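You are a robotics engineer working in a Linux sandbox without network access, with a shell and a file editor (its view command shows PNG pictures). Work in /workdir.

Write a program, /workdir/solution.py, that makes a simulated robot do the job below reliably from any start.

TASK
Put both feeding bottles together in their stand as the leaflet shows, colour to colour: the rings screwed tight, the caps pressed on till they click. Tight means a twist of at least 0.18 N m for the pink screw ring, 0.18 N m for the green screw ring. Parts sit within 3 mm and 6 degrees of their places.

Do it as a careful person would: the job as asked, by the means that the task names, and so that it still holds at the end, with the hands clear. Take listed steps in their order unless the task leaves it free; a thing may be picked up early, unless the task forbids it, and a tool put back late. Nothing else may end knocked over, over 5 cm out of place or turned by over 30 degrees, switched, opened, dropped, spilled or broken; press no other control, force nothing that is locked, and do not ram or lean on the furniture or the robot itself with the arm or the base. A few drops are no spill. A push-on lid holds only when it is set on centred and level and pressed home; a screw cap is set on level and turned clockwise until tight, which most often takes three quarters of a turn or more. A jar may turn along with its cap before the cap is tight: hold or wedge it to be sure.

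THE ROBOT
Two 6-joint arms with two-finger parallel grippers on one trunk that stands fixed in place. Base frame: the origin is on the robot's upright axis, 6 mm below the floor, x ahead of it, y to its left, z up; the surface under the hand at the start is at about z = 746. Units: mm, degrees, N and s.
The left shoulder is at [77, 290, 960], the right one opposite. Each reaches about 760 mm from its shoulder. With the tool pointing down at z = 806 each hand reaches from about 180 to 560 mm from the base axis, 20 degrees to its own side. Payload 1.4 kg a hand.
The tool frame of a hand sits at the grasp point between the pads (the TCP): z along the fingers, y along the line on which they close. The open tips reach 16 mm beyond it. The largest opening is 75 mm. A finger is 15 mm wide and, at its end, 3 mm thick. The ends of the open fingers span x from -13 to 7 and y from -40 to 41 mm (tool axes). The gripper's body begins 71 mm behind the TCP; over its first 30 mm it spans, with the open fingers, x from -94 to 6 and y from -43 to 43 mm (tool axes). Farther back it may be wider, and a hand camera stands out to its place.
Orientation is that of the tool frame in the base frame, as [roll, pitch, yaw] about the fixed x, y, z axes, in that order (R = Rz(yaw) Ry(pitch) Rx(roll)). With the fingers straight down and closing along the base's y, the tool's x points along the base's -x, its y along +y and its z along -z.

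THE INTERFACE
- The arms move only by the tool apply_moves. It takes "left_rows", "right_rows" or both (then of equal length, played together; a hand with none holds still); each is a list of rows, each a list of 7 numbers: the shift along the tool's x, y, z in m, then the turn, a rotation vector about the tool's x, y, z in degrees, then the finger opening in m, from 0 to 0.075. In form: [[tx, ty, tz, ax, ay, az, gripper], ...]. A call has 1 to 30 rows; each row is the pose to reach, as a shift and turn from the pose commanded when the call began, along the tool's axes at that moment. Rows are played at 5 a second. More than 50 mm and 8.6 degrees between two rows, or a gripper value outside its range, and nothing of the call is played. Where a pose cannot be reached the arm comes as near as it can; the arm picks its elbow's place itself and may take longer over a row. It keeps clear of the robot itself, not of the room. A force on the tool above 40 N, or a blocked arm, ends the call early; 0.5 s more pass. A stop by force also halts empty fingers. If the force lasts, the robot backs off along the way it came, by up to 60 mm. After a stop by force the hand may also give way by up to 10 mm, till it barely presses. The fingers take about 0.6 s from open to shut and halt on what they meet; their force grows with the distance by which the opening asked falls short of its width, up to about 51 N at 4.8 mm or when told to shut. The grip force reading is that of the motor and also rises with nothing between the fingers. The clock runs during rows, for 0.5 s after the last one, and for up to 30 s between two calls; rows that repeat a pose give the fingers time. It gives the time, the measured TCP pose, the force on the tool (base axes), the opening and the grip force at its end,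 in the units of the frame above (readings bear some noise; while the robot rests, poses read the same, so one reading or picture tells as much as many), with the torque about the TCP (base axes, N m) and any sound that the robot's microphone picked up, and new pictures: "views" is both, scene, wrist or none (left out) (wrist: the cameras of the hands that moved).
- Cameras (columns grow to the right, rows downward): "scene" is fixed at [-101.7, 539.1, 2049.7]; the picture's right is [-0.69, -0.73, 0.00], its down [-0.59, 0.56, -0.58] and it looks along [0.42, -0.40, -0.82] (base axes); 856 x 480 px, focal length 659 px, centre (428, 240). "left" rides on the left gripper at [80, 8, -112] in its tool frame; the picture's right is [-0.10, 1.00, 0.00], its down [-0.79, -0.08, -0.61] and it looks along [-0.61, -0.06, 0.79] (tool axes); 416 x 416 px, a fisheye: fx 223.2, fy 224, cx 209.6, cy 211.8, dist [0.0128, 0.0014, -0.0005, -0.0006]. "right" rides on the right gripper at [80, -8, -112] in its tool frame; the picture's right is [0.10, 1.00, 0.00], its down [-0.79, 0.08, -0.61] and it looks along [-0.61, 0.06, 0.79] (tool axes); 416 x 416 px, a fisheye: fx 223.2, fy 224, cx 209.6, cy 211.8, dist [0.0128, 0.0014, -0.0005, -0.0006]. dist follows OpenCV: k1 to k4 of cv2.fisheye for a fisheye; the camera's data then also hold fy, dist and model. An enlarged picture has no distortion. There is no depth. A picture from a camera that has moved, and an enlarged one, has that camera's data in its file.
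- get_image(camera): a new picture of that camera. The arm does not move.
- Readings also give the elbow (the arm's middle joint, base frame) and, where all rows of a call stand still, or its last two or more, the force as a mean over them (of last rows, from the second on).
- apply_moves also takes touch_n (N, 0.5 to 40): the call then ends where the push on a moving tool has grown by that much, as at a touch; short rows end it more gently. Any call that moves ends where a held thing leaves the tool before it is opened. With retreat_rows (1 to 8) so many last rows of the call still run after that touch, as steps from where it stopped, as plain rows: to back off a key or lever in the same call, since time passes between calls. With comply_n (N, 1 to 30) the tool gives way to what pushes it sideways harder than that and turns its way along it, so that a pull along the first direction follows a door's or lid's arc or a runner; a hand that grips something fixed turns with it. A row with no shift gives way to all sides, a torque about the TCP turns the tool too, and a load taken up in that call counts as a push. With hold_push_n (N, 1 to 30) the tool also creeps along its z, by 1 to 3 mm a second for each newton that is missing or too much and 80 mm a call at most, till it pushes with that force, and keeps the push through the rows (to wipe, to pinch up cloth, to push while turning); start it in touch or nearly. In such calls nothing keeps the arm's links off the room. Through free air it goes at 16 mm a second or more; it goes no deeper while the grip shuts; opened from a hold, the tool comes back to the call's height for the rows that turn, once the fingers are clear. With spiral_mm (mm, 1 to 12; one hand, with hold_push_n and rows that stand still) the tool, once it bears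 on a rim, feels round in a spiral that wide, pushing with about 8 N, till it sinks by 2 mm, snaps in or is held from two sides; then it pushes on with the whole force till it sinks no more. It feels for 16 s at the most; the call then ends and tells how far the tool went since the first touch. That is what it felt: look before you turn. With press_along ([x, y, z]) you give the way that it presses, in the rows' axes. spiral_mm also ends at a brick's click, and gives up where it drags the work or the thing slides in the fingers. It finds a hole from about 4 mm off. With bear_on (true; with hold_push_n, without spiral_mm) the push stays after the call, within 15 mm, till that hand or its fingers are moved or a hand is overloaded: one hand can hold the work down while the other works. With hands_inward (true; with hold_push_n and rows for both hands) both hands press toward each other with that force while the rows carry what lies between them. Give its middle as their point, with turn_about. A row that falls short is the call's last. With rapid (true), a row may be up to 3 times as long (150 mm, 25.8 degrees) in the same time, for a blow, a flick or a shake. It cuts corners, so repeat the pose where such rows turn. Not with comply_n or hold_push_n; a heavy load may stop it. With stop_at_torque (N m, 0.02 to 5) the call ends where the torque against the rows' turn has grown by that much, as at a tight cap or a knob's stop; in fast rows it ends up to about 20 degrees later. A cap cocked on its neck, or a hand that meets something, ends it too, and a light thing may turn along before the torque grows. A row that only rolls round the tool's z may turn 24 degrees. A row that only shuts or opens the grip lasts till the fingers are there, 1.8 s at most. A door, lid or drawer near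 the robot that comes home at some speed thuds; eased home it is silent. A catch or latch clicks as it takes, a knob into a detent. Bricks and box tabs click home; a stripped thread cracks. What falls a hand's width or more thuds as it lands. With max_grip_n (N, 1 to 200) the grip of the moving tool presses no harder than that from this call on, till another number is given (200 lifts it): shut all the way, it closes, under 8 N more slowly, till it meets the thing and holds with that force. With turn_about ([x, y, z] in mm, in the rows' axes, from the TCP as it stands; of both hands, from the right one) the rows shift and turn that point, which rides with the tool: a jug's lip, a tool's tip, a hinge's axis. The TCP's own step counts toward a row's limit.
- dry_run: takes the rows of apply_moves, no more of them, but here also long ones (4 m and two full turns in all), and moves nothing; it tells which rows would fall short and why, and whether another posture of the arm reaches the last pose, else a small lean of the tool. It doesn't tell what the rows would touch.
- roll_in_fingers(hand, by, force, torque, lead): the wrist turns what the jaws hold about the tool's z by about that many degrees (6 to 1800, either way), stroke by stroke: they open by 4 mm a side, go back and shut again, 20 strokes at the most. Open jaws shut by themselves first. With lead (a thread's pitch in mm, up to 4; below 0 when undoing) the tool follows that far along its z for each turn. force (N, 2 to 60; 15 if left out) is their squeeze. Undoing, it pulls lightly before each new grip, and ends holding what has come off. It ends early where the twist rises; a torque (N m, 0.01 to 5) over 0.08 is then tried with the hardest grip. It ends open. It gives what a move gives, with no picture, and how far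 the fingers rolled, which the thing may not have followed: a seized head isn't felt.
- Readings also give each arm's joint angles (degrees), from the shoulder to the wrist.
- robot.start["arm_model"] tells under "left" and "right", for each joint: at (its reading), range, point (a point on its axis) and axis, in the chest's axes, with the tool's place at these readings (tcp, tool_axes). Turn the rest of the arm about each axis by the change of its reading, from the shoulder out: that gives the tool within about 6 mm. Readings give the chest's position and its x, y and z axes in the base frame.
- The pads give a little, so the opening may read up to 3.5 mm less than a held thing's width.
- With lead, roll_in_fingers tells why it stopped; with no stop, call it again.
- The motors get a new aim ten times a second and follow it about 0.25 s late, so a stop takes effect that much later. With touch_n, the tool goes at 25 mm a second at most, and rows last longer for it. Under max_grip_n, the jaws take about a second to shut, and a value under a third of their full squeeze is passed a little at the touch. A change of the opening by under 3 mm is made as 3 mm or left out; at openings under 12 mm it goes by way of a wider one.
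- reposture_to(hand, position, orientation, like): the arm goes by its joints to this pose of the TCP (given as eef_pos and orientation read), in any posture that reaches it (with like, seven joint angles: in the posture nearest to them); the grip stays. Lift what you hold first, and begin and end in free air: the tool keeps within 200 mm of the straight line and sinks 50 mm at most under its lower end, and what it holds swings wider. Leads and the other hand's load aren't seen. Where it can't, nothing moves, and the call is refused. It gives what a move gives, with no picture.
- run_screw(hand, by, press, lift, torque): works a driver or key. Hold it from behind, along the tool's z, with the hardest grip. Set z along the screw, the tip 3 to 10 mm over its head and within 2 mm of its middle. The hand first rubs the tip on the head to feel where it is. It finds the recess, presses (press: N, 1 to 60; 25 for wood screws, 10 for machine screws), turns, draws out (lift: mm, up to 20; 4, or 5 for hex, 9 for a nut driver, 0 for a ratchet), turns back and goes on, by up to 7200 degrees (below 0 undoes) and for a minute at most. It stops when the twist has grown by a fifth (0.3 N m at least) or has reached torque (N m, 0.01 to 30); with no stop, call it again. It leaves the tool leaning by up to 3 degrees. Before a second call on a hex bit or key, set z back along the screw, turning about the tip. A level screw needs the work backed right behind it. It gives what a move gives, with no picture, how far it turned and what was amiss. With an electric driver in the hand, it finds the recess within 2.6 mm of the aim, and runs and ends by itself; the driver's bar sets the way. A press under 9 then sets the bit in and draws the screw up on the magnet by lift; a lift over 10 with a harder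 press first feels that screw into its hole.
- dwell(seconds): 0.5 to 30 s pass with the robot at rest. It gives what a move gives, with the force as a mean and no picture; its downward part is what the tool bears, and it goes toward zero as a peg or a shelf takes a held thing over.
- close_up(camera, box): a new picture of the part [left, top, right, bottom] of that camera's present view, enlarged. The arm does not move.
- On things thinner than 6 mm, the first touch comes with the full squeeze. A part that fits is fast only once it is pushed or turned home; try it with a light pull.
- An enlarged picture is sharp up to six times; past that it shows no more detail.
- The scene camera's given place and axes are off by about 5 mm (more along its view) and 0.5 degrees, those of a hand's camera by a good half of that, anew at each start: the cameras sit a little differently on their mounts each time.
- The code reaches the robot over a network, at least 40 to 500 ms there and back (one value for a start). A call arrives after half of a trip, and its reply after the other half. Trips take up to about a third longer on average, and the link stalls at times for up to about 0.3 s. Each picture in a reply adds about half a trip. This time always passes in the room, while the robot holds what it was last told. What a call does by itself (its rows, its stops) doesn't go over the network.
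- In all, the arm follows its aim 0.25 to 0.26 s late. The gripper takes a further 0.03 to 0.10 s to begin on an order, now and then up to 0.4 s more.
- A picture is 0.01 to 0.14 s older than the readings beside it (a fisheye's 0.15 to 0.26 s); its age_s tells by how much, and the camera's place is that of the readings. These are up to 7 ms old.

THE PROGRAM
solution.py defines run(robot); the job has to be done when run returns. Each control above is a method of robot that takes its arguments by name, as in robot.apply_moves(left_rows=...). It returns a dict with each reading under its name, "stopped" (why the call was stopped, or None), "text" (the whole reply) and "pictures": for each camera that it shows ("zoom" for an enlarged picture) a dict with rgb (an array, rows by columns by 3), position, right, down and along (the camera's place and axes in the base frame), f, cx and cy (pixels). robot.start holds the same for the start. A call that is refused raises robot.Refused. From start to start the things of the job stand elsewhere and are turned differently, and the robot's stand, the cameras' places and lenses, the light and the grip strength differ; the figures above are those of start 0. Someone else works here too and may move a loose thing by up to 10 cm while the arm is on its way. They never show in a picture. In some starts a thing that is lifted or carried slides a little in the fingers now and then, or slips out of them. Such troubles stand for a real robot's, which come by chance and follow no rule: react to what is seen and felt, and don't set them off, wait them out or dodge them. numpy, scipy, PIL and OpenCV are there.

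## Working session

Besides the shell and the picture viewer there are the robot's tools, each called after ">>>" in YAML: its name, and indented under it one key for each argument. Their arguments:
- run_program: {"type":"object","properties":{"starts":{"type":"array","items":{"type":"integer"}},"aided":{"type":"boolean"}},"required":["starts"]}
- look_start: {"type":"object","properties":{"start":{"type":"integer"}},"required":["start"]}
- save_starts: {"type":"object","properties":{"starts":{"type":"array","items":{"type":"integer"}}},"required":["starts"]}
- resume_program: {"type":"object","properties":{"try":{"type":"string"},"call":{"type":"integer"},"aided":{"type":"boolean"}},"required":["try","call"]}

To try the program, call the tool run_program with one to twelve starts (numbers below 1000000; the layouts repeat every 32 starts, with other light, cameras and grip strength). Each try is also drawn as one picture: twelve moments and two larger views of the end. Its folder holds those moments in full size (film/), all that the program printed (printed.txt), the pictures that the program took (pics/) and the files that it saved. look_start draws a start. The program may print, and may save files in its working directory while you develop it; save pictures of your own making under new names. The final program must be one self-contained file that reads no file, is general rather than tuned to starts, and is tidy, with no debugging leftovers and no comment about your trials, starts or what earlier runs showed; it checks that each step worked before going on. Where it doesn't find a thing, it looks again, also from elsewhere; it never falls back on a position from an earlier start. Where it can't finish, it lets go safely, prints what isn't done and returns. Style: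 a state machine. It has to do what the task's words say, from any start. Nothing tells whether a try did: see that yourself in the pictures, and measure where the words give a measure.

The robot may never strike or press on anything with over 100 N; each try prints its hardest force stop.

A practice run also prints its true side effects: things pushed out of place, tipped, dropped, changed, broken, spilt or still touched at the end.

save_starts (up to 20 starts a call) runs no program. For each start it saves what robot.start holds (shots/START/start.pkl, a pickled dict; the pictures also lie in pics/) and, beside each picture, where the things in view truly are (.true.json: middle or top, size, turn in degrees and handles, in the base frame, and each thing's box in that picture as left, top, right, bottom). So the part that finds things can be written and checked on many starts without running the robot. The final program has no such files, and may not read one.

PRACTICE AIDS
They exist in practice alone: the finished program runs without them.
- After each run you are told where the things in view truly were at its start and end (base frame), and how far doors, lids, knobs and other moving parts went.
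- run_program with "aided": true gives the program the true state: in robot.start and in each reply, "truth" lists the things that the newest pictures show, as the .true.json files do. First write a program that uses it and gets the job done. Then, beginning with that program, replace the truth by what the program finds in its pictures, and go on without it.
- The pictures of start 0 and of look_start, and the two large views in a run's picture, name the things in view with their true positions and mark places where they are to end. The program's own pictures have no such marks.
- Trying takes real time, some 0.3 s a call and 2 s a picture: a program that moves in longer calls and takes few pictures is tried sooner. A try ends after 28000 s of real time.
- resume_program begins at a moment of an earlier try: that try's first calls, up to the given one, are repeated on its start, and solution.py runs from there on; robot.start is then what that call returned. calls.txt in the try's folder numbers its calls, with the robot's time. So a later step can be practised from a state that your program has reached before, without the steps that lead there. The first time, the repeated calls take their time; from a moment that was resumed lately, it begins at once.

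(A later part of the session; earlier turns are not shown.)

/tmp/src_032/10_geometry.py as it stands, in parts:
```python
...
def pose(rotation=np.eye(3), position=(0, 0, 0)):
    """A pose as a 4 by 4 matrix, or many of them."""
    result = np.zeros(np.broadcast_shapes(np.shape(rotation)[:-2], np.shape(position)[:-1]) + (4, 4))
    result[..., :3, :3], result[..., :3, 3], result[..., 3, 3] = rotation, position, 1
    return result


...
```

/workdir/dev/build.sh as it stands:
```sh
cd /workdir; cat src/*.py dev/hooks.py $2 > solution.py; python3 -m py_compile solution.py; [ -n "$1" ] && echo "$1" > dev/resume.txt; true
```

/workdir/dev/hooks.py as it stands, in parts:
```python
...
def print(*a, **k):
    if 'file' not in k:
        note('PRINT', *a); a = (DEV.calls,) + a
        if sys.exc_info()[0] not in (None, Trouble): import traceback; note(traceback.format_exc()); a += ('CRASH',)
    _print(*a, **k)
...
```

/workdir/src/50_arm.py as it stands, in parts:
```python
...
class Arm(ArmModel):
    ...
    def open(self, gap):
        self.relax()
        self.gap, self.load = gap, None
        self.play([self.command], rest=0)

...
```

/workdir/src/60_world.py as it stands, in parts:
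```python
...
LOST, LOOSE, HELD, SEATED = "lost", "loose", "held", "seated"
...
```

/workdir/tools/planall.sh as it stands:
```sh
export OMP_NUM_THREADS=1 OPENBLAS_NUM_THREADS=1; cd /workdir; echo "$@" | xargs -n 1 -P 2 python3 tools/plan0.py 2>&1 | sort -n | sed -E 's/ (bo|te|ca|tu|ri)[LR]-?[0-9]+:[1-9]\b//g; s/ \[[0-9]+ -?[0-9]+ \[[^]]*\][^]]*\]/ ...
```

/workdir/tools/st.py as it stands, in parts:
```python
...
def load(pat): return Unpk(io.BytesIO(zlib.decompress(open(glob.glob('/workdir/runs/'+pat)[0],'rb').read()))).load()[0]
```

```bash
cd /workdir && cat src/80*.py
```

```text
# ---------------------------------------------------------------- planning

RISE, CLEAR = 60, 45
SPIN_STEP = 10
SPINS = spin(Z, np.arange(0, 360, SPIN_STEP))


def grips_at(height, angles):
    """Tool poses in a part's frame: the pads on its axis at that height, the fingers at these angles to the axis."""
    return shift(height * Z) @ spin(Y, 180 - np.asarray(angles)) @ shift(-PAD)


FOOT_GRIP = grips_at(16, 90) @ shift(19 * Z)


def runs_of(good):
    """For each spin, how far the tool can go on clockwise through good ones."""
    later = np.stack([np.roll(good, count, axis=-1) for count in range(len(SPINS))])
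    return SPIN_STEP * (np.cumprod(later, axis=0).sum(axis=0) - 1)


def for_strokes(costs):
    """The costs of spins as the beginnings of screwing strokes."""
    runs = runs_of(costs < costs.min(axis=-1, keepdims=True) + 5)
    return np.where(runs > 0, 0.8 * costs.min(axis=-1, keepdims=True) + 0.2 * costs + 600 / np.maximum(runs, 1), np.inf)


@dataclass
class Move:
    """An arm takes a thing with a grip (the tool's pose in the thing's frame), for its support or for a rest on the table."""
    cost: float
    arm: Arm
    thing: Thing
    grip: np.ndarray
    support: Thing = None
    rest: np.ndarray = None
    drags: np.ndarray = None  # how the hand is drawn over a thing that it only rolls, and on till it is off it


class Planner:
    """Chooses grips, places and ways that the arms can reach with room to spare."""
    LIMIT_MARGINS = np.array([3, 3, 4, 4, 4, 4])
    LIMIT_SCALES = np.array([8, 8, 12, 8, 8, 8])
    LEAST_GAP, TRAVEL_GAP = 3, 28
    REGRIP_COST = 5
    SIGHT_LINE = np.linspace((76, 0, -92), (58, 0, -40), 3)

    def __init__(self, world):
        self.world = world
        self.random = np.random.default_rng(0)
        self.spots = np.zeros((0, 3))
        self.daring = 0

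    def note_table(self):
        """The table surely reaches between the things that stand on it."""
        seen = [thing.pose[:2, 3] for thing in self.world.things if thing.state == LOOSE and thing is not self.world.leaflet]
        if len(seen) > 2 and not len(self.spots):
            sides = ConvexHull(seen).equations
            grid = np.mgrid[150:800:20, -700:700:20, 1:2].reshape(3, -1).T
            self.spots = grid[(grid @ sides.T).max(axis=1) < 0] * [1, 1, 0]

    def strain(self, arm, tools, opening, away, ignored=(), laden=False, least=LEAST_GAP):
        """The cost of coming straight to each tool pose from that far away; infinite where it can't be done."""
        costs = np.full(tools.shape[:-2], np.inf)
        usable = tools[..., 2, 2] < 0.3
        tools, away = tools[usable], np.broadcast_to(away, usable.shape + (3,))[usable]
        angles = arm.angles_for(shift(np.array([0, 0.25, 0.6, 1])[:, None, None] * away) @ tools)
        leeway = arm.leeway(angles).min(axis=0) - self.LIMIT_MARGINS
        reached = leeway.min(axis=1) > 0
        usable[usable] = reached
        if reached.any():
            gaps = self.world.gaps(arm, angles[:, reached].reshape(-1, 6), opening, ignored, laden)
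            gaps = gaps.reshape(len(angles), reached.sum(), -1).min(axis=0) - least
            tilts = np.degrees(np.arccos(np.minimum(-tools[reached, 2, 2], 1)))
            sight = self.world.room(apply(tools[reached], self.SIGHT_LINE), ignored).min(axis=1)
            total = (4 * np.exp(-leeway[reached] / self.LIMIT_SCALES).sum(axis=1) + 8 * np.exp(-gaps / 4).sum(axis=1)
                     + 3 * np.exp(-np.maximum(sight, 0) / 8) + ((tilts - 15) / 35) ** 2)
            costs[usable] = np.where(gaps.min(axis=1) > 0, total, np.inf)
        return costs

    def _options(self, thing, frame, grips, away, ignored):
        """For each arm, grip and spin about its axis, the cost of handling a thing at a pose."""
        tools = frame @ SPINS @ grips[:, None]
        uneven = tools[..., 2, 1] ** 2 / (0.01 if abs(frame[2, 2]) < 0.5 else 0.1)
        costs = np.full((len(self.world.arms), *uneven.shape), np.inf)
        for cost, arm in zip(costs, self.world.arms):
            cost[uneven < 15] = self.strain(arm, tools[uneven < 15], thing.part.opening, away, [*ignored, *self.world.arms])
        return costs + uneven

    def _grips(self, thing):
        """The ways to hold a thing in which nothing but the pads touches it, and their costs."""
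        grips, costs = [], []
        for rank, height in enumerate(thing.part.holds):
            tools = grips_at(height, np.arange(-175, 180, 10) if thing.pose[2, 2] < 0.9 else np.arange(-40, 75, 5))
            balls = hand_balls(1, 2 * thing.shape.radius_at(height))
            gaps = np.min([member.shape.distance(apply(inverse(member.pose) @ thing.pose @ tools, balls[:, :3])) - balls[:, 3]
                           for member in thing.family], axis=0)
            free = (gaps > np.where(np.arange(len(balls)) < 2 * len(FINGER_BALLS), -2.5, 4)).all(axis=1)
            end_on = norm(apply(tools, CAMERA_BALLS[:1, :3])[:, 0, :2], axis=1) < 55
            grips, costs = [*grips, *tools[free]], [*costs, *(3 * rank + 8 * end_on[free])]
        return np.array(grips), np.array(costs)

    def rests(self, thing):
        """Some free poses on the table for a thing."""
        tilts = [0] if thing.pose[2, 2] > 0.9 and 0 in thing.shape.rests else [tilt for tilt in thing.shape.rests if tilt < 180]
        if not len(self.spots):
            return np.zeros((0, 4, 4))
        spots = self.random.choice(self.spots, 1500) + self.world.table.height * Z
        poses = np.array([resting(thing.shape, tilt, 0) for tilt in tilts])
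        frames = shift(spots) @ spin(Z, self.random.uniform(0, 360, len(spots))) @ self.random.choice(poses, len(spots))
        room = self.world.room(apply(frames, thing.shape.skin), thing.family).min(axis=1)
        return frames[room > 26][:40 if tilts == [0] else 150]

    def _takes(self, thing, grips):
        """For each arm and grip, the best tool pose in the thing's frame for taking it where it is, and its cost.

        Where that is hard, more spins are tried, and a thin stem is taken askew: the fingers turn it as they shut.
        """
        pads = shift(apply(grips, PAD[None])[:, 0])
        thin = np.array([thing.shape.radius_at(height) < 8 for height in pads[:, 2, 3]])
        best = np.full((len(self.world.arms), len(grips)), np.inf)
        takes, phase, skews = np.broadcast_to(grips, best.shape + (4, 4)), 0, np.zeros(len(grips))
        for _ in range(30):
            varied = spin(Z, phase) @ pads @ spin(X, skews) @ np.linalg.inv(pads) @ grips
            costs = self._options(thing, thing.pose, varied, self.way_up(thing), self.world.foreseen) + (skews[:, None] / 25) ** 2
            takes = np.where((costs.min(axis=2) < best)[..., None, None], SPINS[costs.argmin(axis=2)] @ varied, takes)
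            best = np.minimum(best, costs.min(axis=2))
            if best.min() < 6:
                break
            phase, skews = self.random.uniform(0, SPIN_STEP), thin * self.random.uniform(-55, 55)
        return takes, best + self.daring * self.random.random(best.shape)

    def transfer(self, thing, support, direct=True):
        """The first move on the cheapest way of a thing to its support, which may lead by rests on the table."""
        grips, grip_costs = self._grips(thing)
        takes, start = self._takes(thing, grips)
        if np.isinf(start).all() and abs(thing.pose[2, 2]) < 0.5:
            return min((self._rolling(thing, arm) for arm in self.world.arms), key=lambda move: move.cost)
        end = self._options(thing, thing.seat_on(support), grips, max(RISE, thing.part.hover) * Z, thing.family)
        end = (for_strokes(end) if thing.kind == "ring" else end).min(axis=2) + grip_costs
        end[:, apply(grips, PAD[None])[:, 0, 2] < thing.part.guide] = np.inf
        onward, rests = end[None], []
        if not direct or (start + end).min() > start.min() + end.min() + self.REGRIP_COST:
            rests = self.rests(thing)
            stops = np.reshape([self._options(thing, rest, grips, RISE * Z, thing.family).min(axis=2) for rest in rests], (-1, *end.shape))
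            for _ in range(3):
                values = (stops + onward.min(axis=0)).min(axis=(1, 2), keepdims=True) + self.REGRIP_COST
                onward = np.concatenate([end[None], stops + grip_costs + values])
        totals = start + onward
        totals[0] += 0 if direct else np.inf
        stop, arm, grip = np.unravel_index(np.argmin(totals), totals.shape)
        return Move(totals.min(), self.world.arms[arm], thing, takes[arm, grip], *((None, rests[stop - 1]) if stop else (support, None)))

    def _rolling(self, thing, arm):
        """The move that lays the flat of the shut fingers on a lying thing and rolls its head toward the arm."""
        def on_flat(across, back):
            return np.c_[across, sides * (5 - back / 4), FINGERTIP - back]

        def is_flat(across, back, margin):
            return (margin - back < across) & (across < 4 - margin) & (back > 4 + margin)

        height, axis, count = thing.part.holds[0], thing.pose[:3, 2] * [1, 1, 0], 12000
        top = apply(thing.pose, height * Z) + thing.shape.radius_at(height) * Z
        outward = top - arm.shoulder[:3, 3]
        way = unit(-np.cross(axis, Z) * np.sign(np.cross(axis, Z) @ outward) - 0.2 * axis)
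        tilts, swings, across, back, lengths = self.random.uniform((62, -45, -45, 4, 6), (74, 45, 4, 45, 35), (count, 5)).T
        sides = self.random.choice((1, -1), count)
        frames = shift(top) @ spin(Z, heading(outward) + swings) @ spin(Y, 180 - tilts) @ spin(Z, 90 * sides)
        slides = lengths[:, None] * (way @ frames[:, :3, :3])
        first, last = (across, back), (across - slides[:, 0], back + slides[:, 2])
        tools = frames @ shift(-on_flat(*first))
        drags = (frames @ shift(-on_flat(*last)) - tools)[:, :3, 3] + np.outer(lengths, way)
        tools, drags, lengths = (values[is_flat(*first, 0) & is_flat(*last, 6)] for values in (tools, drags, lengths))
        drags = np.array([drags, drags + 20 * way + 14 * Z])
        ignored = [thing, *self.world.arms, *self.world.foreseen]
        costs = 600 / lengths + sum(self.strain(arm, tools, 0, away, ignored) for away in (RISE * Z, *drags))
        best = np.argmin(costs)
        return Move(costs[best], arm, thing, inverse(thing.pose) @ tools[best], drags=drags[:, best])

    def rescue(self):
        """A move that brings a part out from where the bottles in their stand would shut it off, if there is one."""
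        world = self.world
        bottles = [Thing(bottle.kind, bottle.colour, bottle.seat_on(world.stand)) for bottle in world.bottles]
        world.foreseen = bottles + [Thing("teat", "amber", raised(bottle.pose, PARTS["teat"].seat)) for bottle in bottles]
        moves = []
        for thing in world.parts[len(bottles):]:
            if thing.state == LOOSE and not moves:
                grips = self._grips(thing)[0]
                now, later = (self._options(thing, thing.pose, grips, self.way_up(thing), ignored).min()
                              for ignored in (world.foreseen, world.bottles))
                if later >= now + self.REGRIP_COST:
                    moves = [move for move in [self.transfer(thing, bottles[thing.colour == "green"], direct=False)] if move.cost < np.inf]
        world.foreseen = []
        return moves

    def regrip(self, rider, to_screw):
        """The move that takes hold of a part on its bottle."""
        grips, grip_costs = self._grips(rider)
        costs = self._options(rider, rider.pose, grips, self.way_up(rider), ())
        costs = (for_strokes(costs) if to_screw else costs) + (grip_costs + self.daring * self.random.random(costs.shape[:2]))[..., None]
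        arm, grip, turned = np.unravel_index(np.argmin(costs), costs.shape)
        return Move(costs.min(), self.world.arms[arm], rider, SPINS[turned] @ grips[grip], rider.carrier)

    def placing(self, arm, frames, final):
        """Which of some poses is best for the load of an arm, and the best spin about its axis there."""
        thing = arm.load
        rise = max(RISE, thing.part.hover) if final else RISE
        costs = np.reshape([self._options(thing, frame, inverse(arm.hold)[None], rise * Z, thing.family)[self.world.arms.index(arm)]
                            for frame in frames], (-1, len(SPINS)))
        if np.isinf(costs).all():
            raise Trouble(f"the {thing} cannot be put down as it is held")
        choice, turned = np.unravel_index(np.argmin(np.minimum(for_strokes(costs), costs + 99) if final and thing.kind == "ring" else costs), costs.shape)
        return frames[choice], SPINS[turned]

    def stroke(self, arm, frame, step):
        """Sets of joint angles that turn the tool clockwise about the axis of a frame, as far as it goes well."""
        def turned(angles):
            return frame @ spin(Z, -angles) @ inverse(frame) @ arm.tool

        costs = self.strain(arm, turned(np.arange(10, 250, 5)), arm.opening, CLEAR * Z, [*arm.load.family, *self.world.arms])
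        reach = 5 + 5 * np.cumprod(costs < costs.min() + 7).sum()
        return arm.angles_for(turned(np.arange(0, reach + 1, step)))

    def meeting(self, arm):
        """A pose for the bottle that an arm holds by its ring, and a grip on its foot for the other arm."""
        holder, count, level = self.world.other(arm), 200, self.world.table.height
        ignored = [*arm.load.family, *self.world.arms]
        frames = (shift(self.random.uniform((300, -220, level + 50), (580, 220, level + 220), (count, 3)))
                  @ spin(X, self.random.uniform(-35, 35, count)) @ spin(Y, self.random.uniform(-25, 25, count)))[:, None] @ SPINS
        tools, clamps = frames @ inverse(arm.hold), frames @ FOOT_GRIP
        turning = self.strain(arm, tools, arm.opening, 0, ignored, laden=True, least=self.TRAVEL_GAP)
        holding = self.strain(holder, clamps, WIDE_OPEN, -RISE * clamps[..., :3, 2], ignored, least=self.TRAVEL_GAP)
        starts = for_strokes(turning)
        totals = starts.min(axis=1) + holding.min(axis=1) + (frames[:, 0, 2, 3] - level) / 150
        for i in np.argsort(totals)[:np.isfinite(totals).sum()]:
            start, side = np.argmin(starts[i]), np.argmin(holding[i])
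            centres, radii = arm.balls(arm.angles_for(tools[i, np.isfinite(turning[i])]), arm.opening)
            others, sizes = holder.balls(holder.angles_for(clamps[i, side]), WIDE_OPEN)
            if (norm(centres[:, :, None] - others, axis=3) - sizes - radii[:, None]).min() > 8:
                return frames[i, start], inverse(frames[i, start]) @ clamps[i, side]
        raise Trouble("there is no room for the hands to meet")

    def lookout(self, arm, mount, point):
        """Joint angles, different each time, at which the camera of an arm sees a point beyond the fingers."""
        angles = self.random.uniform((-80, -15, -45, -80, -40, -100), (80, 60, 30, -12, 40, 100), (400, 6))
        angles = angles[self.world.gaps(arm, angles, WIDE_OPEN).min(axis=1) > self.TRAVEL_GAP]
        tools = arm.base @ tool_frame(angles)
        cameras = tools @ mount
        sights = point - cameras[:, :3, 3]
        scores = (unit(sights) * (cameras @ spin(X, 20))[:, :3, 2]).sum(axis=1) - abs(norm(sights, axis=1) - 300) / 1000
        return angles[np.argmax(scores - 9 * (tools[:, 2, 3] < self.world.table.height + 190))]

    def way_up(self, thing):
        """The straight lift that frees a thing; close to the robot's shelf it slants away from that."""
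        height = max(RISE, thing.part.hover) if thing.middle[2] > self.world.table.height + 66 else RISE
        return np.array([np.clip(215 - thing.middle[0], 0, 60), 0, height])

    def route(self, arm, goal):
        """Sets of joint angles by way of which an arm gets to a goal with room to spare."""
        for share in (1, 0.8, 0.6, 0.4):
            path = self._path(arm, goal, share * self.TRAVEL_GAP)
            if path is not None:
                return path
        raise Trouble(f"there is no free way for the {arm.name} arm")

    def _path(self, arm, goal, gap):
        """The shortest way by random postures that keeps a gap from everything, or None."""
        ends = np.array([arm.angles, goal])

        def room(angles):
            return self.world.gaps(arm, angles, max(arm.opening, arm.gap), laden=bool(arm.load)).min(axis=1)

        def roomy(angles):
            wanted = (at_ends - 3 + 0.12 * cdist(angles * arm.SWEEP, ends * arm.SWEEP)).min(axis=1)
            return room(angles) > np.minimum(wanted, gap)

        at_ends = room(ends)
        shares = np.clip(self.random.uniform(-0.5, 1.5, (300, 1)), 0, 1)
        nodes = ends[0] + shares * (ends[1] - ends[0]) + self.random.normal(size=(300, 6)) * self.random.uniform(1, 6, (300, 1)) ** 2
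        nodes = np.vstack([ends, nodes[roomy(nodes) & (arm.leeway(nodes) > self.LIMIT_MARGINS).all(axis=1)]])
        lengths, clear = cdist(nodes * arm.SWEEP, nodes * arm.SWEEP) + 40, set()
        for _ in range(600):
            before, path = dijkstra(lengths, indices=0, return_predecessors=True)[1], [1]
            while path[0] > 0:
                path.insert(0, before[path[0]])
            if path[0] < 0:
                break
            for leg in sorted(set(itertools.pairwise(path)) - clear):
                if roomy(np.linspace(nodes[leg[0]], nodes[leg[1]], int(lengths[leg] / 14))).all():
                    clear.add(leg)
                else:
                    lengths[leg] = np.inf
            if clear.issuperset(itertools.pairwise(path)):
                return nodes[path[1:]]
        return None
```

```bash
cd /workdir && cat src/90*.py
```

```text
# ---------------------------------------------------------------- the job, as a state machine

# A picture or posture so odd that the reckoning fails counts as trouble, too.
MISHAPS = (Trouble, ArithmeticError, LookupError, ValueError, cv2.error)


class State(Enum):
    SURVEY = auto()
    CHOOSE = auto()
    SEARCH = auto()
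    ROLL = auto()
    PICK = auto()
    LIFT = auto()
    CARRY = auto()
    SET_DOWN = auto()
    ALIGN = auto()
    LOWER = auto()
    SCREW = auto()
    CLAMP = auto()
    TIGHTEN = auto()
    PRESS = auto()
    RELEASE = auto()
    CHECK = auto()
    RECOVER = auto()
    INSPECT = auto()
    FINISH = auto()
    DONE = auto()


class Job:
    """Each state has a method of its name, which does a step, checks it and returns the next state."""
    # Tool poses from a shoulder: bearing to its own side, distance, height, tilt outward, lean and roll.
    PARKED = (45, 270, 50, 10, 0, 0)
    LOOKOUTS = ((-20, 330, 100, 32, 0, 0), (-45, 270, 50, 8, 0, 0), (-50, 400, 60, 25, 10, -55), (15, 330, 60, 25, -10, 50))
    MOST_STATES, MOST_SETBACKS, MOST_SEARCHES, MOST_TRIES_A_HOLD = 1500, 12, 24, 3
    TIGHT = 0.4           # N m, with a margin over what is asked
    SCREW_PUSH = 10       # N; it also keeps the bottle from turning in its hole
    THREAD_TURN = 640     # degrees after which a ring should be down
    # The camera judges distance least well, so a part that strikes its support is tried nearer and farther (mm).
    PROBES = (0.7, 2.0, -0.6, 3.3, -1.9)
    PRESS_PUSHES = (6, 12, 17, 21, 25, 29, 33)

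    def __init__(self, robot):
        self.body = Body(robot)
        self.world = World(self.body.arms)
        self.eyes = Eyes(self.body, self.world)
        self.planner = Planner(self.world)
        self.move = self.spin = self.released = self.failed = None
        self.fewest_open = len(self.world.open_steps())
        self.setbacks = self.searches = self.tries = self.probe = 0
        self.inspected = False

    def run(self, state=State.SURVEY):
        for count in itertools.count():
            if state is State.DONE:
                return
            spent = count > self.MOST_STATES or self.setbacks > self.MOST_SETBACKS
            if (spent and state in (State.CHOOSE, State.CARRY)) or self.setbacks > 2 * self.MOST_SETBACKS:
                state = State.FINISH
            state = self.step(state)

    def step(self, state):
        try:
            return getattr(self, state.name.lower())()
        except MISHAPS as trouble:
            print(f"{state.name.lower()}: {trouble}")
            self.setbacks += 1
            self.tries += 1
            if state is not State.RECOVER:
                self.failed = state
            return State.RECOVER

    @staticmethod
    def posture(arm, bearing, distance, height, tilt, lean, roll):
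        return joint_angles(spin(Z, bearing * arm.side) @ shift((distance, 0, height)) @ spin(Y, 180 - tilt)
                            @ spin(X, lean * arm.side) @ spin(Z, roll * arm.side))

    def go(self, arm, angles):
        if norm(angles - arm.angles) > 4:
            arm.travel(self.planner.route(arm, angles))

    def park(self, arm):
        self.go(arm, self.posture(arm, *self.PARKED))

    def go_over(self, opening):
        """Goes over the thing of the move. Tells whether it is still where the move was planned for."""
        arm, thing, grip = self.move.arm, self.move.thing, self.move.grip
        planned, arm.gap = thing.pose @ grip, opening
        self.park(self.world.other(arm))
        self.go(arm, arm.angles_for(shift(self.planner.way_up(thing)) @ planned))
        self.world.stir(thing.carrier or thing)
        self.eyes.review(arm)
        if LOST in (thing.state, (thing.carrier or thing).state) or not alike(planned, thing.pose @ grip, 12, 8):
            return False
        arm.way_out = shift(self.planner.way_up(thing)) @ thing.pose @ grip
        arm.settle(arm.way_out, tolerance=4)
        return True

    def look_toward(self, spot):
        """Looks at a spot on the table from a new place."""
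        arm = min(self.world.arms, key=lambda arm: norm(spot - arm.shoulder[:2, 3]) + self.planner.random.uniform(0, 200))
        self.park(self.world.other(arm))
        self.go(arm, self.planner.lookout(arm, self.eyes.lenses[arm].mount, np.r_[spot, self.world.table.height]))
        self.eyes.review(arm)

    def goal(self):
        """Where the load is to come to rest."""
        move = self.move
        return (move.arm.load.seat_on(move.support) if move.support else move.rest) @ self.spin

    def tool_over_goal(self, height):
        tool = raised(self.goal(), height) @ inverse(self.move.arm.hold)
        toward_camera = unit((apply(tool, CAMERA_BALLS[0, :3]) - self.goal()[:3, 3]) * [1, 1, 0])
        return shift(self.PROBES[self.probe] * toward_camera) @ tool

    def settle_load(self, height, **options):
        """Brings the point of the load that first meets its support over its goal."""
        arm, part = self.move.arm, self.move.arm.load.part
        arm.settle(self.tool_over_goal(height), point=apply(arm.hold, part.guide * Z), **options)

    def load_height(self):
        return (self.move.arm.load.pose - self.goal())[2, 3]

    def check_thing(self):
        """Measures where the thing is that is to be taken."""
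        arm, thing = self.move.arm, self.move.thing
        if not self.eyes.confirm(self.eyes.look_at(arm, thing), thing):
            thing.become(LOST)
            raise Trouble(f"the {thing} is no longer in front of the fingers")

    def check_load(self, view):
        """Measures how the load is held. It has to be seen before it goes into its place."""
        if not view.arm.holds() or (not self.eyes.find_in_hand(view) and self.move.support):
            raise Trouble(f"the {view.arm.load} is not in the hand as it should be")

    def clicked(self):
        return any("snap" in sound for sound in self.body.sounds)

    def is_down(self, ring):
        return ring.turned >= self.THREAD_TURN * (1 if ring.proud < 2.5 else 2)

    # ------------------------------------------------------------ the states

    def survey(self):
        """Looks over the table from high up with both cameras."""
        for arm in self.body.arms:
            arm.travel([self.posture(arm, *self.PARKED)])
        for arm in self.body.arms:
            for lookout in self.LOOKOUTS:
                arm.travel([self.posture(arm, *lookout)])
                self.eyes.review(arm)
            arm.travel([self.posture(arm, *self.PARKED)])
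        return State.CHOOSE

    def choose(self):
        """Plans the next move for the first step of the leaflet that is not done."""
        world, planner = self.world, self.planner
        world.note_seated()
        steps = world.open_steps()
        if len(steps) < self.fewest_open:
            self.fewest_open, self.setbacks = len(steps), 0
        if not steps:
            return State.FINISH if self.inspected else State.INSPECT
        if world.lost():
            return State.SEARCH if self.searches < self.MOST_SEARCHES else State.FINISH
        planner.note_table()
        planner.daring = self.setbacks
        self.eyes.clues.clear()
        kind = steps[0][0]
        begun = [rider for bottle in world.bottles for rider in bottle.riders if rider.kind == kind and (kind, bottle) in steps]
        moves = [planner.regrip(rider, kind == "ring" and not self.is_down(rider)) for rider in begun]
        if len(steps) == len(world.parts):
            moves = planner.rescue()
        wanted = [(thing, support) for thing in world.parts for support in world.places_for(thing)
                  if thing.kind == kind and thing.state == LOOSE and not thing.sits_on(support)]
        moves = moves or [planner.transfer(thing, support) for thing, support in wanted]
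        if all(move.cost == np.inf for move in moves):
            for thing, _ in wanted:
                thing.become(LOST)
            raise Trouble(f"no way was found to handle a {kind}")
        self.move, self.inspected = min(moves, key=lambda move: move.cost), False
        return State.PICK if self.move.drags is None else State.ROLL

    def search(self):
        """Looks for a lost thing from a new place: where there is a clue, farther and farther round where it was, or anywhere."""
        lost, random = self.world.lost(), self.planner.random
        spot = random.uniform((250, -500), (700, 500))
        if self.searches % 3 < 2 and lost[0].colour in self.eyes.clues:
            spot = self.eyes.clues.pop(lost[0].colour)[:2]
        elif self.searches < self.MOST_SEARCHES / 2 and lost[0].pose is not None:
            spot = lost[0].middle[:2] + random.normal(0, 20 * self.searches, 2)
        self.searches += 1
        self.look_toward(spot)
        if len(self.world.lost()) < len(lost):
            self.searches = 0
        return State.CHOOSE

    def roll(self):
        """Rolls a thing that lies too far away to be taken nearer, under the flat of the fingers."""
        arm, thing, grip = self.move.arm, self.move.thing, self.move.grip
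        if self.go_over(opening=0):
            arm.line(thing.pose @ grip, pace=6)
            arm.way_out = shift(self.move.drags[-1]) @ arm.way_out
            arm.line(*(shift(self.move.drags) @ thing.pose @ grip), pace=6)
            arm.back_out()
            thing.become(LOST)
        return State.CHOOSE

    def pick(self):
        """Takes hold of a thing."""
        arm, thing, grip = self.move.arm, self.move.thing, self.move.grip
        self.tries = 0
        self.body.sounds.clear()
        if not self.go_over(thing.part.opening):
            return State.CHOOSE
        if thing.state == LOOSE:
            self.check_thing()
        arm.line(raised(thing.pose @ grip, 2))
        self.check_thing()
        arm.settle(thing.pose @ grip, point=PAD)
        arm.shut(thing.part.squeeze)
        width = 2 * thing.shape.radius_at(apply(grip, PAD)[2])
        if not min(thing.part.squashes) * width - 7 < arm.opening < width + 5:
            raise Trouble(f"the fingers shut to {arm.opening} mm on the {thing}")
        if thing.state == SEATED and not self.is_down(thing):
            arm.take(thing)
            return State.SCREW if thing.kind == "ring" else State.PRESS
        if thing.state == SEATED:
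            self.move.support = self.world.stand
        arm.take(thing.carrier or thing)
        return State.LIFT

    def lift(self):
        arm, thing, load = self.move.arm, self.move.thing, self.move.arm.load
        before, arm.way_out = load.pose, shift(self.planner.way_up(load)) @ arm.tool
        arm.back_out()
        if not arm.holds():
            raise Trouble(f"the {load} did not come along")
        if load is thing:
            return State.CARRY
        view = self.eyes.look_at(arm, load, self.world.stand)
        if self.eyes.find_in_hand(view) or not self.eyes.fit(view, load, before, doubt_of(2, 2, 2, 2, 2, 2)).good:
            return State.CLAMP
        arm.take(thing)
        self.world.lay(load, before, 0)
        self.move.support, thing.turned = load, 0.0
        raise Trouble(f"the {thing} came off its bottle")

    def carry(self):
        """Takes the load over its place, and looks at both."""
        move, arm, self.probe = self.move, self.move.arm, 0
        if self.tries >= self.MOST_TRIES_A_HOLD or move.support not in self.world.places_for(arm.load):
            move.support = None
        if move.support:
            places = [arm.load.seat_on(move.support)]
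        else:
            places = self.planner.rests(arm.load) if self.tries or move.rest is None else [move.rest]
        move.rest, self.spin = self.planner.placing(arm, places, bool(move.support))
        hover = arm.load.part.hover if move.support else RISE
        planned = self.tool_over_goal(hover)
        self.go(arm, arm.angles_for(planned))
        if move.support:
            self.world.stir(move.support)
        self.eyes.review(arm)
        self.check_load(self.eyes.look_at(arm, arm.load))
        if (move.support and move.support not in self.world.places_for(arm.load)) or not alike(planned, self.tool_over_goal(hover), 15, 10):
            raise Trouble(f"the {arm.load} or its place has shifted")
        arm.way_out = self.tool_over_goal(hover)
        self.settle_load(hover, tolerance=3)
        return State.ALIGN if move.support else State.SET_DOWN

    def set_down(self):
        """Lowers the load onto the table."""
        self.move.arm.line(self.tool_over_goal(6))
        self.move.arm.settle(self.tool_over_goal(0), tolerance=1.2)
        return State.RELEASE

    def align(self):
        """Lines the load up by eye just over its support."""
        arm, support, part = self.move.arm, self.move.support, self.move.arm.load.part
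        arm.line(self.tool_over_goal(part.entry + 11))
        for _ in range(3):
            view, before = self.eyes.look_at(arm, arm.load, support), arm.tool
            self.eyes.confirm(view, support)
            self.check_load(view)
            self.settle_load(part.entry + 4, tolerance=0.8)
            if alike(before, arm.tool, 14, 4):
                break
        return State.LOWER

    def lower(self):
        """Lowers the load into its place: gently at first, to feel whether it enters."""
        arm, part = self.move.arm, self.move.arm.load.part
        entered = max(part.entry - 7, part.release)
        self.settle_load(entered, tolerance=1.3, tries=3)
        down = self.load_height() < entered + 3.7
        if down and part.bears:
            arm.line(self.tool_over_goal(part.release - 2), pace=5)
            down = self.load_height() < max(entered - 1, part.release + 4)
        elif down:
            self.settle_load(part.release, tolerance=1.3, tries=3)
            down = self.load_height() < part.release + 2.8
        if down:
            return {"ring": State.SCREW, "cap": State.PRESS}.get(arm.load.kind, State.RELEASE)
        if self.probe + 1 == len(self.PROBES):
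            raise Trouble(f"the {arm.load} does not go down into its place")
        self.probe += 1
        return State.ALIGN

    def screw(self):
        """Turns a ring by one stroke while pushing its bottle into the stand."""
        arm, ring = self.move.arm, self.move.thing
        step, before = 4, arm.tool
        path = self.planner.stroke(arm, pose(self.move.support.pose[:3, :3], ring.pose[:3, 3]), step)
        arm.follow([path[0], path[0], *path], push=self.SCREW_PUSH * (1.6 if ring.turned > self.THREAD_TURN else 1), rest=2)
        ring.turned += -heading((arm.tool @ inverse(before))[:3, 0]) % 360
        return State.RELEASE

    def clamp(self):
        """Holds the bottle out by its ring, and takes its foot with the other hand."""
        arm, bottle = self.move.arm, self.move.arm.load
        holder = self.world.other(arm)
        frame, grip = self.planner.meeting(arm)
        self.go(arm, arm.angles_for(frame @ inverse(arm.hold)))
        self.check_load(self.eyes.look_at(arm, bottle))
        holder.gap = WIDE_OPEN
        self.go(holder, holder.angles_for(bottle.pose @ grip @ shift(-RISE * Z)))
        holder.way_out = holder.tool
        view = self.eyes.look_at(holder, bottle)
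        fit = self.eyes.fit(view, bottle, bottle.pose, doubt_of(4, 4, 4, 2, 2, 2))
        target = (fit.pose if fit.good else bottle.pose) @ grip
        holder.settle(target @ shift(-RISE * Z), tolerance=3)
        holder.line(target)
        holder.settle(target, tolerance=1.5)
        holder.shut(40)
        if not 44 < holder.opening < 56:
            raise Trouble(f"the foot of the {bottle} is not in the hand")
        return State.TIGHTEN

    def tighten(self):
        """Turns the ring in small steps till the hand on the bottle feels the twist."""
        arm, ring, bottle = self.move.arm, self.move.thing, self.move.arm.load
        holder, frame = self.world.other(arm), bottle.pose
        holder.relax()

        def twist():
            force, torque = holder.wrench[:3], holder.wrench[3:]
            return -frame[:3, 2] @ (torque + np.cross(holder.tool[:3, 3] - frame[:3, 3], force) / 1000)

        idle = twist()
        for angles in self.planner.stroke(arm, frame, 2)[1:]:
            arm.follow([angles], rest=0)
            if twist() - max(idle, 0) > self.TIGHT:
                ring.fast = True
                break
        else:
            ring.turned = self.THREAD_TURN - 200
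        arm.relax()
        holder.open(WIDE_OPEN)
        holder.back_out()
        self.park(holder)
        return State.CARRY

    def press(self):
        """Pushes a cap harder and harder till it clicks."""
        arm, cap = self.move.arm, self.move.thing
        arm.shut(40)
        height = arm.tool[2, 3]
        for push in self.PRESS_PUSHES:
            arm.follow([arm.angles], push)
            if self.clicked():
                return State.RELEASE
            if height - arm.tool[2, 3] > 8 + 0.8 * push:
                break
        raise Trouble(f"the {cap} did not click")

    def release(self):
        arm, self.released = self.move.arm, self.move.arm.load
        self.released.become(LOST)
        self.released.fast |= self.released.kind == "cap" and self.clicked()
        arm.open(self.move.thing.part.opening)
        arm.way_out = raised(arm.tool, CLEAR)
        arm.back_out()
        return State.CHECK

    def check(self):
        """Looks how the thing that was let go has come to rest."""
        arm, support, thing = self.move.arm, self.move.support, self.released
        if support:
            self.world.stir(support)
            thing.become(LOOSE)
            view = self.eyes.look_at(arm, thing, support)
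            self.eyes.confirm(view, support)
            if not self.eyes.find_at(view, thing, thing.seat_on(support)) or not thing.sits_on(support):
                thing.become(LOST)
                raise Trouble(f"the {thing} does not sit in its place")
        else:
            self.eyes.review(arm)
        return State.CHOOSE

    def recover(self):
        """Frees the hands after trouble. What is still held and free to be carried is put in its place anew."""
        carrying = self.failed in (State.LIFT, State.CARRY, State.SET_DOWN, State.ALIGN, State.LOWER, State.CLAMP, State.TIGHTEN)
        for arm in sorted(self.body.arms, key=lambda arm: bool(arm.load)):
            arm.get_in_step()
            if arm.load:
                arm.play([arm.command], rest=4)
            if arm.load and not (carrying and arm.holds()):
                self.move.support = None if carrying else self.move.support
                return State.RELEASE
            if not arm.load and not arm.gap:
                arm.open(WIDE_OPEN)
            arm.back_out()
            if self.world.other(arm).load:
                self.park(arm)
        return State.CARRY if any(arm.load for arm in self.body.arms) else State.CHOOSE

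    def inspect(self):
        """Looks at the finished bottles once more."""
        self.inspected = True
        self.look_toward(self.world.stand.middle[:2])
        return State.CHOOSE

    def finish(self):
        """Lets go of what is still held, takes the hands away and tells what is left undone."""
        for arm in sorted(self.body.arms, key=lambda arm: bool(arm.load)):
            with suppress(*MISHAPS):
                arm.get_in_step()
                if arm.load:
                    self.move.support = None
                    self.move.rest, self.spin = self.planner.placing(arm, self.planner.rests(arm.load), False)
                    self.go(arm, arm.angles_for(self.tool_over_goal(RISE)))
                    self.set_down()
            with suppress(*MISHAPS):
                arm.open(WIDE_OPEN)
                arm.back_out()
                self.park(arm)
        undone = [f"the {kind} step of the {bottle}" for kind, bottle in self.world.open_steps()]
        print("Not done: " + ", ".join(undone) if undone else "Both bottles are put together in their stand.")
        return State.DONE


def run(robot):
    Job(robot).run()
```

```bash
cd /workdir && cat tools/plan0.py && time bash tools/planall.sh 0 2 90 54
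```

```text
import sys,pickle,time;sys.path.insert(0,'/workdir/tools');import lib;S=lib.load();from sol import *
np.set_printoptions(suppress=True,precision=0,linewidth=200)
LAY=pickle.load(open('/workdir/shots/layouts.pkl','rb'))
class FA(ArmModel):
    SWEEP=Arm.SWEEP;gap=75;take=Arm.take
    def goto(s,q): s.readings=s.readings_for(q);s.torques=weight_torques(s.readings);s.nudge(0)
    def park(s): s.goto(joint_angles(spin(Z,45*s.side)@shift((270,0,50))@spin(Y,170)))
def make(n):
    arms=[FA('left'),FA('right')];w=World(arms);w.table.height=LAY[n][0]['foot_top_z'][0]
    for a in arms: a.park()
    for t in LAY[n]:
        th=next(x for x in w.things if x.state==LOST and t['name'].endswith(x.kind) and (x.colour not in ('pink','green') or x.colour in t['name']))
        tilt=82.3 if th.kind=='tube' else 0;b=t.get('head',t['yaw']+(90 if th.kind=='leaflet' else 0))
        w.lay(th,shift(t['centre'])@resting(th.shape,tilt,b),tilt)
    return w
def alpha(m): 
    g=m.grip;return np.degrees(np.arctan2(-g[2,0],-g[2,2]))
def rolled(m):
    t=m.thing;P=t.pose;apex=apply(P,-30*Z);L=m.drags[0]@np.cross(Z,P[:3,2])/2;t.move(shift((m.drags[0]@P[:3,2])*P[:3,2]*[1,1,0]*.5)@about(apex,np.degrees(L/130)*.75*Z)@P)
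    return f'ROLL{norm(m.drags[0]):.0f}:{m.cost:.0f}>{heading(t.pose[:3,2]):.0f}'
def main(n):
    w=make(n);p=Planner(w);p.note_table();t0=time.time();out=[]
    for _ in range(15):
        ms=p.rescue()
        if not ms: break
        m=ms[0]
        if m.drags is not None: out.append('R'+rolled(m));continue
        out.append(f'RESCUE {m.thing.kind} {alpha(m):.0f}:{m.cost:.0f}');m.thing.move(m.rest)
    for kind in PARTS:
        todo=[t for t in w.parts if t.kind==kind];free=list(w.parts[:2])
        for _ in range(18):
            if not todo: break
            ms=[p.transfer(t,s) for t in todo for s in ([w.stand] if kind=='bottle' else [b for b in free if t.part.colour or b.colour==t.colour])]
            m=min(ms,key=lambda m:m.cost)
            if m.cost==np.inf:
                t=todo.pop(0);out.append(f'**{kind} FAIL {t.middle}**');s=w.stand if kind=='bottle' else [b for b in free if t.part.colour or b.colour==t.colour][0]
            elif m.drags is not None: out.append(rolled(m));continue
            else:
                t,s=m.thing,m.support;out.append(f'{kind[:2]}{m.arm.name[0].upper()}{alpha(m):.0f}{"" if s else ">"}:{m.cost:.0f}')
                if not s: t.move(m.rest);continue
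                todo.remove(t)
            t.move(t.seat_on(s))
            if kind!='bottle': t.mount(s);free.remove(s)
            if kind=='ring':
                m=p.regrip(t,True);a=m.arm;a.goto(a.angles_for(t.pose@m.grip));a.opening=48;a.take(t);k=len(p.stroke(a,t.pose,1));a.load=None;t.mount(s)
                a.park();m=p.regrip(t,False);a=m.arm;a.goto(a.angles_for(t.pose@m.grip));P=s.pose;a.take(s);t1=time.time()
                a.goto(a.angles_for(raised(a.tool,60)))
                try:
                    fr,g=p.meeting(a);r1=p.route(a,a.angles_for(fr@inverse(a.hold)));a.goto(r1[-1]);o=w.other(a);r2=p.route(o,o.angles_for(fr@g@shift(-60*Z)))
                    out.append(f'[{k} {alpha(m):.0f} {fr[:3,3]} t{angle_between(fr[:3,2],Z):.0f} {len(p.stroke(a,fr,1))} {len(r1)}{len(r2)} {time.time()-t1:.0f}s]')
                except Trouble as e: out.append('**'+str(e))
                a.load=None;s.become(LOOSE);s.move(P);a.park();a.opening=75
    print(n,' '.join(out),'%.0fs'%(time.time()-t0),flush=True)
if __name__=='__main__':
    for n in map(int,sys.argv[1:]): main(n)
0 RROLL23:80>-112 RROLL20:80>-115 RROLL15:106>-117 RROLL13:111>-119 RESCUE teat 40:15 ROLL19:93>-122 ROLL24:74>-126 ROLL32:61>-131 ROLL64:45>-141 ROLL63:32>-151 ROLL65:27>-162 tuL-35:16 riR40:10 30s
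2 RROLL63:26>125 tuL-35>:24 riR15>:15 riL40:10 38s
54 RESCUE tube 135:36 20s
90 RROLL24:75>80 RROLL24:69>84 RROLL48:50>92 RROLL31:51>97 RROLL64:55>107 RROLL43:50>114 RROLL41:50>121 RESCUE tube -45:41 tuR-65>:11 riR20>:12 caR15>:7 66s
real	1m36.715s
user	2m11.954s
sys	0m1.907s
```

```bash
cd /workdir && python3 -c "
import pickle,numpy as np
L=pickle.load(open('shots/layouts.pkl','rb'))
for n in sorted(L):
    c=np.array([t['centre'] for t in L[n] if 'leaflet' not in t['name']])
    print(n,int(c[:,0].min()),int(c[:,0].max()),int(c[:,1].min()),int(c[:,1].max()),end=' | ')
"; cat dev/hooks.py
```

```text
0 324 796 -409 308 | 1 289 611 -366 349 | 2 290 740 -386 324 | 3 339 719 -395 285 | 4 326 635 -273 361 | 5 240 563 -305 556 | 6 282 596 -363 416 | 7 359 632 -378 421 | 8 341 664 -428 408 | 9 433 687 -496 383 | 10 340 616 -487 202 | 11 351 657 -271 543 | 12 283 721 -303 306 | 13 268 652 -206 447 | 14 279 643 -358 374 | 15 277 604 -268 318 | 16 318 646 -360 416 | 17 271 712 -379 326 | 18 253 541 -429 299 | 19 343 664 -426 333 | 20 353 692 -490 267 | 21 172 587 -98 593 | 22 298 702 -368 341 | 23 254 569 -155 476 | 24 283 727 -482 304 | 25 388 709 -453 325 | 26 203 643 -578 115 | 27 289 668 -317 401 | 28 352 733 -402 395 | 29 242 719 -203 532 | 30 254 542 -305 364 | 31 299 640 -87 496 | 33 239 561 -367 348 | 34 209 659 -522 188 | 35 323 703 -296 384 | 36 322 631 -373 261 | 40 238 561 -473 363 | 41 333 587 -492 387 | 48 363 691 -415 361 | 49 197 638 -295 410 | 50 351 639 -278 450 | 54 343 747 -423 286 | 55 312 627 -398 233 | 60 341 722 -601 196 | 74 350 626 -438 251 | 83 287 608 -384 375 | 89 338 659 -450 328 | 90 334 774 -397 296 | 92 250 631 -446 351 | 111 269 596 -168 418 | 126 253 541 -355 314 | 143 330 657 -314 272 | # ======== development hooks
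import os, pickle, time, sys
np.set_printoptions(suppress=True, precision=1, linewidth=220)
START = int(os.getcwd().split('start')[-1].split('_')[0])
class DEV: calls = 0; truth = None; log = open('log.txt', 'w'); moved = set(); aided = False; watch = False; verbose = False
def note(*a): print(DEV.calls, *a, file=DEV.log, flush=True)
def wrap(cls, name):
    def deco(f):
        old = getattr(cls, name); setattr(cls, name, lambda *a, **k: f(old, *a, **k))
    return deco
@wrap(Body, 'call')
def _(old, self, control, **k):
    DEV.calls += 1
    if control == 'apply_moves' and DEV.aided and DEV.watch: k['views'] = 'wrist'
    r = old(self, control, **k)
    if 'truth' in r: DEV.truth = r['truth']['things'] if isinstance(r['truth'], dict) else r['truth']
    ex = [l for l in r['text'].split('\n') if not l.startswith(('left_', 'right_', 'time_s', 'chest', 'left joints allow', 'right joints allow', 'picture', 'stops so far'))]
    if ex and control not in ('close_up', 'get_image'): note('   !!', control, [e[:200] for e in ex])
    return r
def true_error(thing, frame):
    c = apply(frame, thing.shape.middle); ts = [t for t in (DEV.truth or []) if t['name'].endswith(thing.kind) and (thing.colour not in ('pink', 'green') or thing.colour in t['name'])]
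    if not ts: return ''
    t = min(ts, key=lambda t: norm(t['centre'] - c)); return f"err {c - t['centre']} tilt {angle_between(frame[:3, 2], Z):.0f}/{t['tilt']}"
@wrap(Eyes, '_view')
def _(old, self, arm, shot):
    v = old(self, arm, shot); v.number = DEV.calls; v.drawn = cv2.resize(shot['rgb'][..., ::-1], None, fx=1.5, fy=1.5); v.lines = 0; save_view(v); v.shot = {k: x for k, x in shot.items() if k != 'rgb'}; cv2.imwrite(f'v/{v.number:04d}.png', shot['rgb']); return v
def save_view(v): os.makedirs('v', exist_ok=True); cv2.imwrite(f'v/{v.number:04d}.jpg', v.drawn)
def draw_fit(v, thing, fit):
    if not hasattr(fit, 'trace') or getattr(fit, 'drawn', 0): return
    fit.drawn = 1; _, px, ok = fit.trace
    for u, a in zip(px, ok): cv2.circle(v.drawn, tuple(np.int32(((u + .5) * 1.5 - .5) * 16)), 12, (0, 255, 255) if a == 1 else (255, 255, 0) if a else (0, 0, 255), -1, 16, 4)
    v.lines += 1; cv2.putText(v.drawn, f'{thing} {fit.support:.2f} {fit.seen:.2f}', (4, 620 - 16 * v.lines), 0, .5, (255, 255, 0)); save_view(v)
@wrap(Eyes, 'fit')
def _(old, self, view, thing, *a, **k):
    TRACES.clear(); f = old(self, view, thing, *a, **k)
    if TRACES: f.trace = TRACES[0]
    return f
@wrap(Eyes, 'measure')
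def _(old, self, view, thing, *a, **k):
    f = old(self, view, thing, *a, **k)
    if not f.good and (f.seen > .6 or view.fisheye is None): note('   miss', thing, f'{f.support:.2f} {f.seen:.2f}'); draw_fit(view, thing, f)
    return f
@wrap(Eyes, '_fit_new')
def _(old, self, view, thing, tilt, guess):
    f = old(self, view, thing, tilt, guess)
    if view.fisheye is None and f.support > .6: note('     cand', thing, tilt, f'{f.support:.2f} {f.detail:.2f} {f.seen:.2f}')
    return f
@wrap(Belief, 'correct')
def _(old, self, slopes, miss, weight):
    DEV.surprise = miss @ np.linalg.solve(np.eye(6) + weight @ self.doubt_about(slopes), weight) @ miss
    return old(self, slopes, miss, weight)
@wrap(Eyes, 'learn')
def _(old, self, view, thing, fit):
    old(self, view, thing, fit); draw_fit(view, thing, fit)
    if view.fisheye is None or DEV.surprise > 12 or thing.kind == 'leaflet': note('   saw', view.arm.name[0], thing, f'{fit.support:.2f} {fit.seen:.2f} s{DEV.surprise:.0f}', thing.middle, true_error(thing, thing.pose))
@wrap(Thing, 'become')
def _(old, self, state):
    if state == LOST and self.state != HELD: note('   LOST', self)
    old(self, state)
@wrap(World, 'lay')
def _(old, self, thing, frame, tilt, *a): note('   FOUND', thing, tilt); old(self, thing, frame, tilt, *a)
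def report(world):
    for arm in world.arms: note(arm.name, np.array2string(np.delete(arm.errors, np.r_[12:18]), precision=2))
    note('table', round(world.table.height, 1))
    for t in world.things: note(' ', t, t.state, *((t.middle, true_error(t, t.pose)) if t.pose is not None else ()))

import zlib, io
def off(a, b): return step_between(b, a)
@wrap(Arm, 'settle')
def _(old, self, target, *a, **k):
    e, n = off(self.tool, target), DEV.calls; old(self, target, *a, **k); note('   settle', e, '->', off(self.tool, target), DEV.calls - n)
@wrap(Arm, 'line')
def _(old, self, *a, **k): old(self, *a, **k); note('   line', off(self.tool, a[-1]), 'F', self.wrench[:3], self.opening)
@wrap(Arm, 'shut')
def _(old, self, *a): old(self, *a); note('   shut', self.opening)
@wrap(Arm, 'follow')
def _(old, self, path, *a, **k):
    old(self, path, *a, **k)
    if DEV.state in (State.TIGHTEN, State.PRESS, State.SCREW):
        o = DEV.job.world.other(self)
        note('   follow', off(self.tool, self.base @ tool_frame(path[-1])), 'lead', self.command - self.readings, 'W', self.wrench * [1, 1, 1, 10, 10, 10], *((o.wrench * [1, 1, 1, 10, 10, 10], o.command - o.readings) if DEV.state == State.TIGHTEN else ()))
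@wrap(Eyes, 'find_in_hand')
def _(old, self, view):
    arm = view.arm; h = arm.hold; DEV.fits = []; r = old(self, view); f = max(DEV.fits, key=lambda f: f.merit); draw_fit(view, arm.load, f)
    P = shift(apply(inverse(h), PAD))
    note('   in hand', r, arm.load, f'{f.support:.2f} {f.seen:.2f}', [f is g for g in DEV.fits].index(True), off(arm.hold @ P, h @ P), true_error(arm.load, arm.load.pose) if DEV.aided else ''); return r
@wrap(Eyes, 'find_at')
def _(old, self, view, thing, frame):
    DEV.fits = []; r = old(self, view, thing, frame)
    if not r: draw_fit(view, thing, DEV.fits[0])
    P = shift(thing.part.holds[0] * Z if thing.kind in PARTS else 0 * Z)
    note('   find_at', r, thing, [f'{f.support:.2f} {f.seen:.2f}' for f in DEV.fits], off(thing.pose @ P, frame @ P)); return r
DEV.fits = []; DEV.state = None
@wrap(Eyes, 'fit')
def _(old, self, *a, **k): f = old(self, *a, **k); DEV.fits = DEV.fits[-40:] + [f]; return f
DEV.cases = open('cases.pkl', 'wb')
@wrap(Eyes, 'fit')
def _(old, self, view, thing, guess, doubt, shape=None):
    f = old(self, view, thing, guess, doubt, shape); w = self.world; fr = sys._getframe(); names = []
    while fr: names.append(fr.f_code.co_name); fr = fr.f_back
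    pickle.dump(dict(n=view.number, shot=view.shot, place=view.place, tint=view.table_tint, i=w.things.index(thing), guess=guess, doubt=doubt, share=shape and shape.factors[1], why=[n for n in names if n not in ('_', '<lambda>', '<genexpr>')][:3],
                     things=[(t.pose, t.state) for t in w.things], arms=[(a.base, a.angles, a.opening) for a in w.arms], fit=(f.pose, f.support, f.seen)), DEV.cases); DEV.cases.flush(); return f
DEV.moves = open('moves.pkl', 'wb')
@wrap(Arm, 'play')
def _(old, self, commands, *a, **k):
    fr = sys._getframe(); names = []
    while fr: names.append(fr.f_code.co_name); fr = fr.f_back
    d = dict(arm=self.name, why=[n for n in names if n not in ('_', '<lambda>')][:3], c0=self.command, r0=self.readings, commands=np.array(commands), t0=self.reply['time_s'], stiction=np.copy(self.stiction))
    old(self, commands, *a, **k)
    pickle.dump(dict(d, n=DEV.calls, c1=self.command, r1=self.readings, wrench=self.wrench, opening=self.opening, t1=self.reply['time_s'], load=self.load and self.load.kind), DEV.moves); DEV.moves.flush()
class Pk(pickle.Pickler):
    def persistent_id(s, o):
        if o is DEV.robot: return ('robot',)
        if isinstance(o, type) and globals().get(o.__name__) is o and o.__module__ == Job.__module__: return ('cls', o.__name__)
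        if isinstance(o, np.ndarray) and o.size > 100000: return ('img', o.shape)
class Unpk(pickle.Unpickler):
    def persistent_load(s, p): return DEV.robot if p[0] == 'robot' else globals()[p[1]] if p[0] == 'cls' else np.zeros(p[1], np.float32)
_print = print
def print(*a, **k):
    if 'file' not in k:
        note('PRINT', *a); a = (DEV.calls,) + a
        if sys.exc_info()[0] not in (None, Trouble): import traceback; note(traceback.format_exc()); a += ('CRASH',)
    _print(*a, **k)
@wrap(Job, 'step')
def _(old, self, state):
    os.makedirs('st', exist_ok=True); b = io.BytesIO(); Pk(b).dump((self, state, DEV.calls)); open(f'st/{DEV.calls:04d}_{state.name}', 'wb').write(zlib.compress(b.getvalue(), 1))
    DEV.state, m = state, self.move
    extra = (m.arm.name, m.thing, 'to', m.support or m.rest[:3, 3], f'cost {m.cost:.0f} alpha {np.degrees(np.arctan2(-m.grip[2, 0], -m.grip[2, 2])):.0f} h {apply(m.grip, PAD)[2]:.0f}', m.arm.angles_for(m.thing.pose @ m.grip).round(), f'turned {m.thing.turned:.0f} proud {m.thing.proud:.1f}' * (m.thing.state == SEATED)) if state == State.PICK else ()
    note(state.name, *extra); return old(self, state)
Job.MOST_SETBACKS = 4
def run(robot):
    DEV.robot = robot; DEV.aided = 'truth' in robot.start
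    if robot.start['time_s'] > 0:
        import glob
        job, state, DEV.calls = Unpk(io.BytesIO(zlib.decompress(open(glob.glob('/workdir/runs/' + open('/workdir/dev/resume.txt').read().strip())[0], 'rb').read()))).load()
    else: job, state = Job(robot), State.SURVEY
    DEV.job = job
    try: job.run(state)
    except Exception as e:
        import traceback; note(traceback.format_exc()); _print('CRASH', repr(e)[:200])
    finally: report(job.world); note('cpu', time.process_time())
```

```bash
cd /workdir && python3 - <<'E'
import sys;sys.path.insert(0,'tools');from ed import *
sub(80,'''        """The table surely reaches between the things that stand on it."""
        seen = [thing.pose[:2, 3] for thing in self.world.things if thing.state == LOOSE and thing is not self.world.leaflet]
        if len(seen) > 2 and not len(self.spots):
            sides = ConvexHull(seen).equations
''','''        """The table surely reaches between the things that stand on it. The nearest of them may be close to its edge."""
        seen = [thing.pose[:2, 3] for thing in self.world.things if thing.state == LOOSE and thing is not self.world.leaflet]
        if len(seen) > 2 and not len(self.spots):
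            sides = np.vstack([ConvexHull(seen).equations, (-1, 0, np.min(seen, axis=0)[0] + 50)])
''')
E
bash dev/build.sh; bash tools/planall.sh 28 9 25 54
```

```text
9 tuL-65>:9 tuL105>:11 riR45:12 40s
25 RESCUE tube -35:36 tuL-65>:9 riL50:12 17s
28 tuL115>:15 riR45:17 24s
54 RESCUE tube 135:40 21s
```

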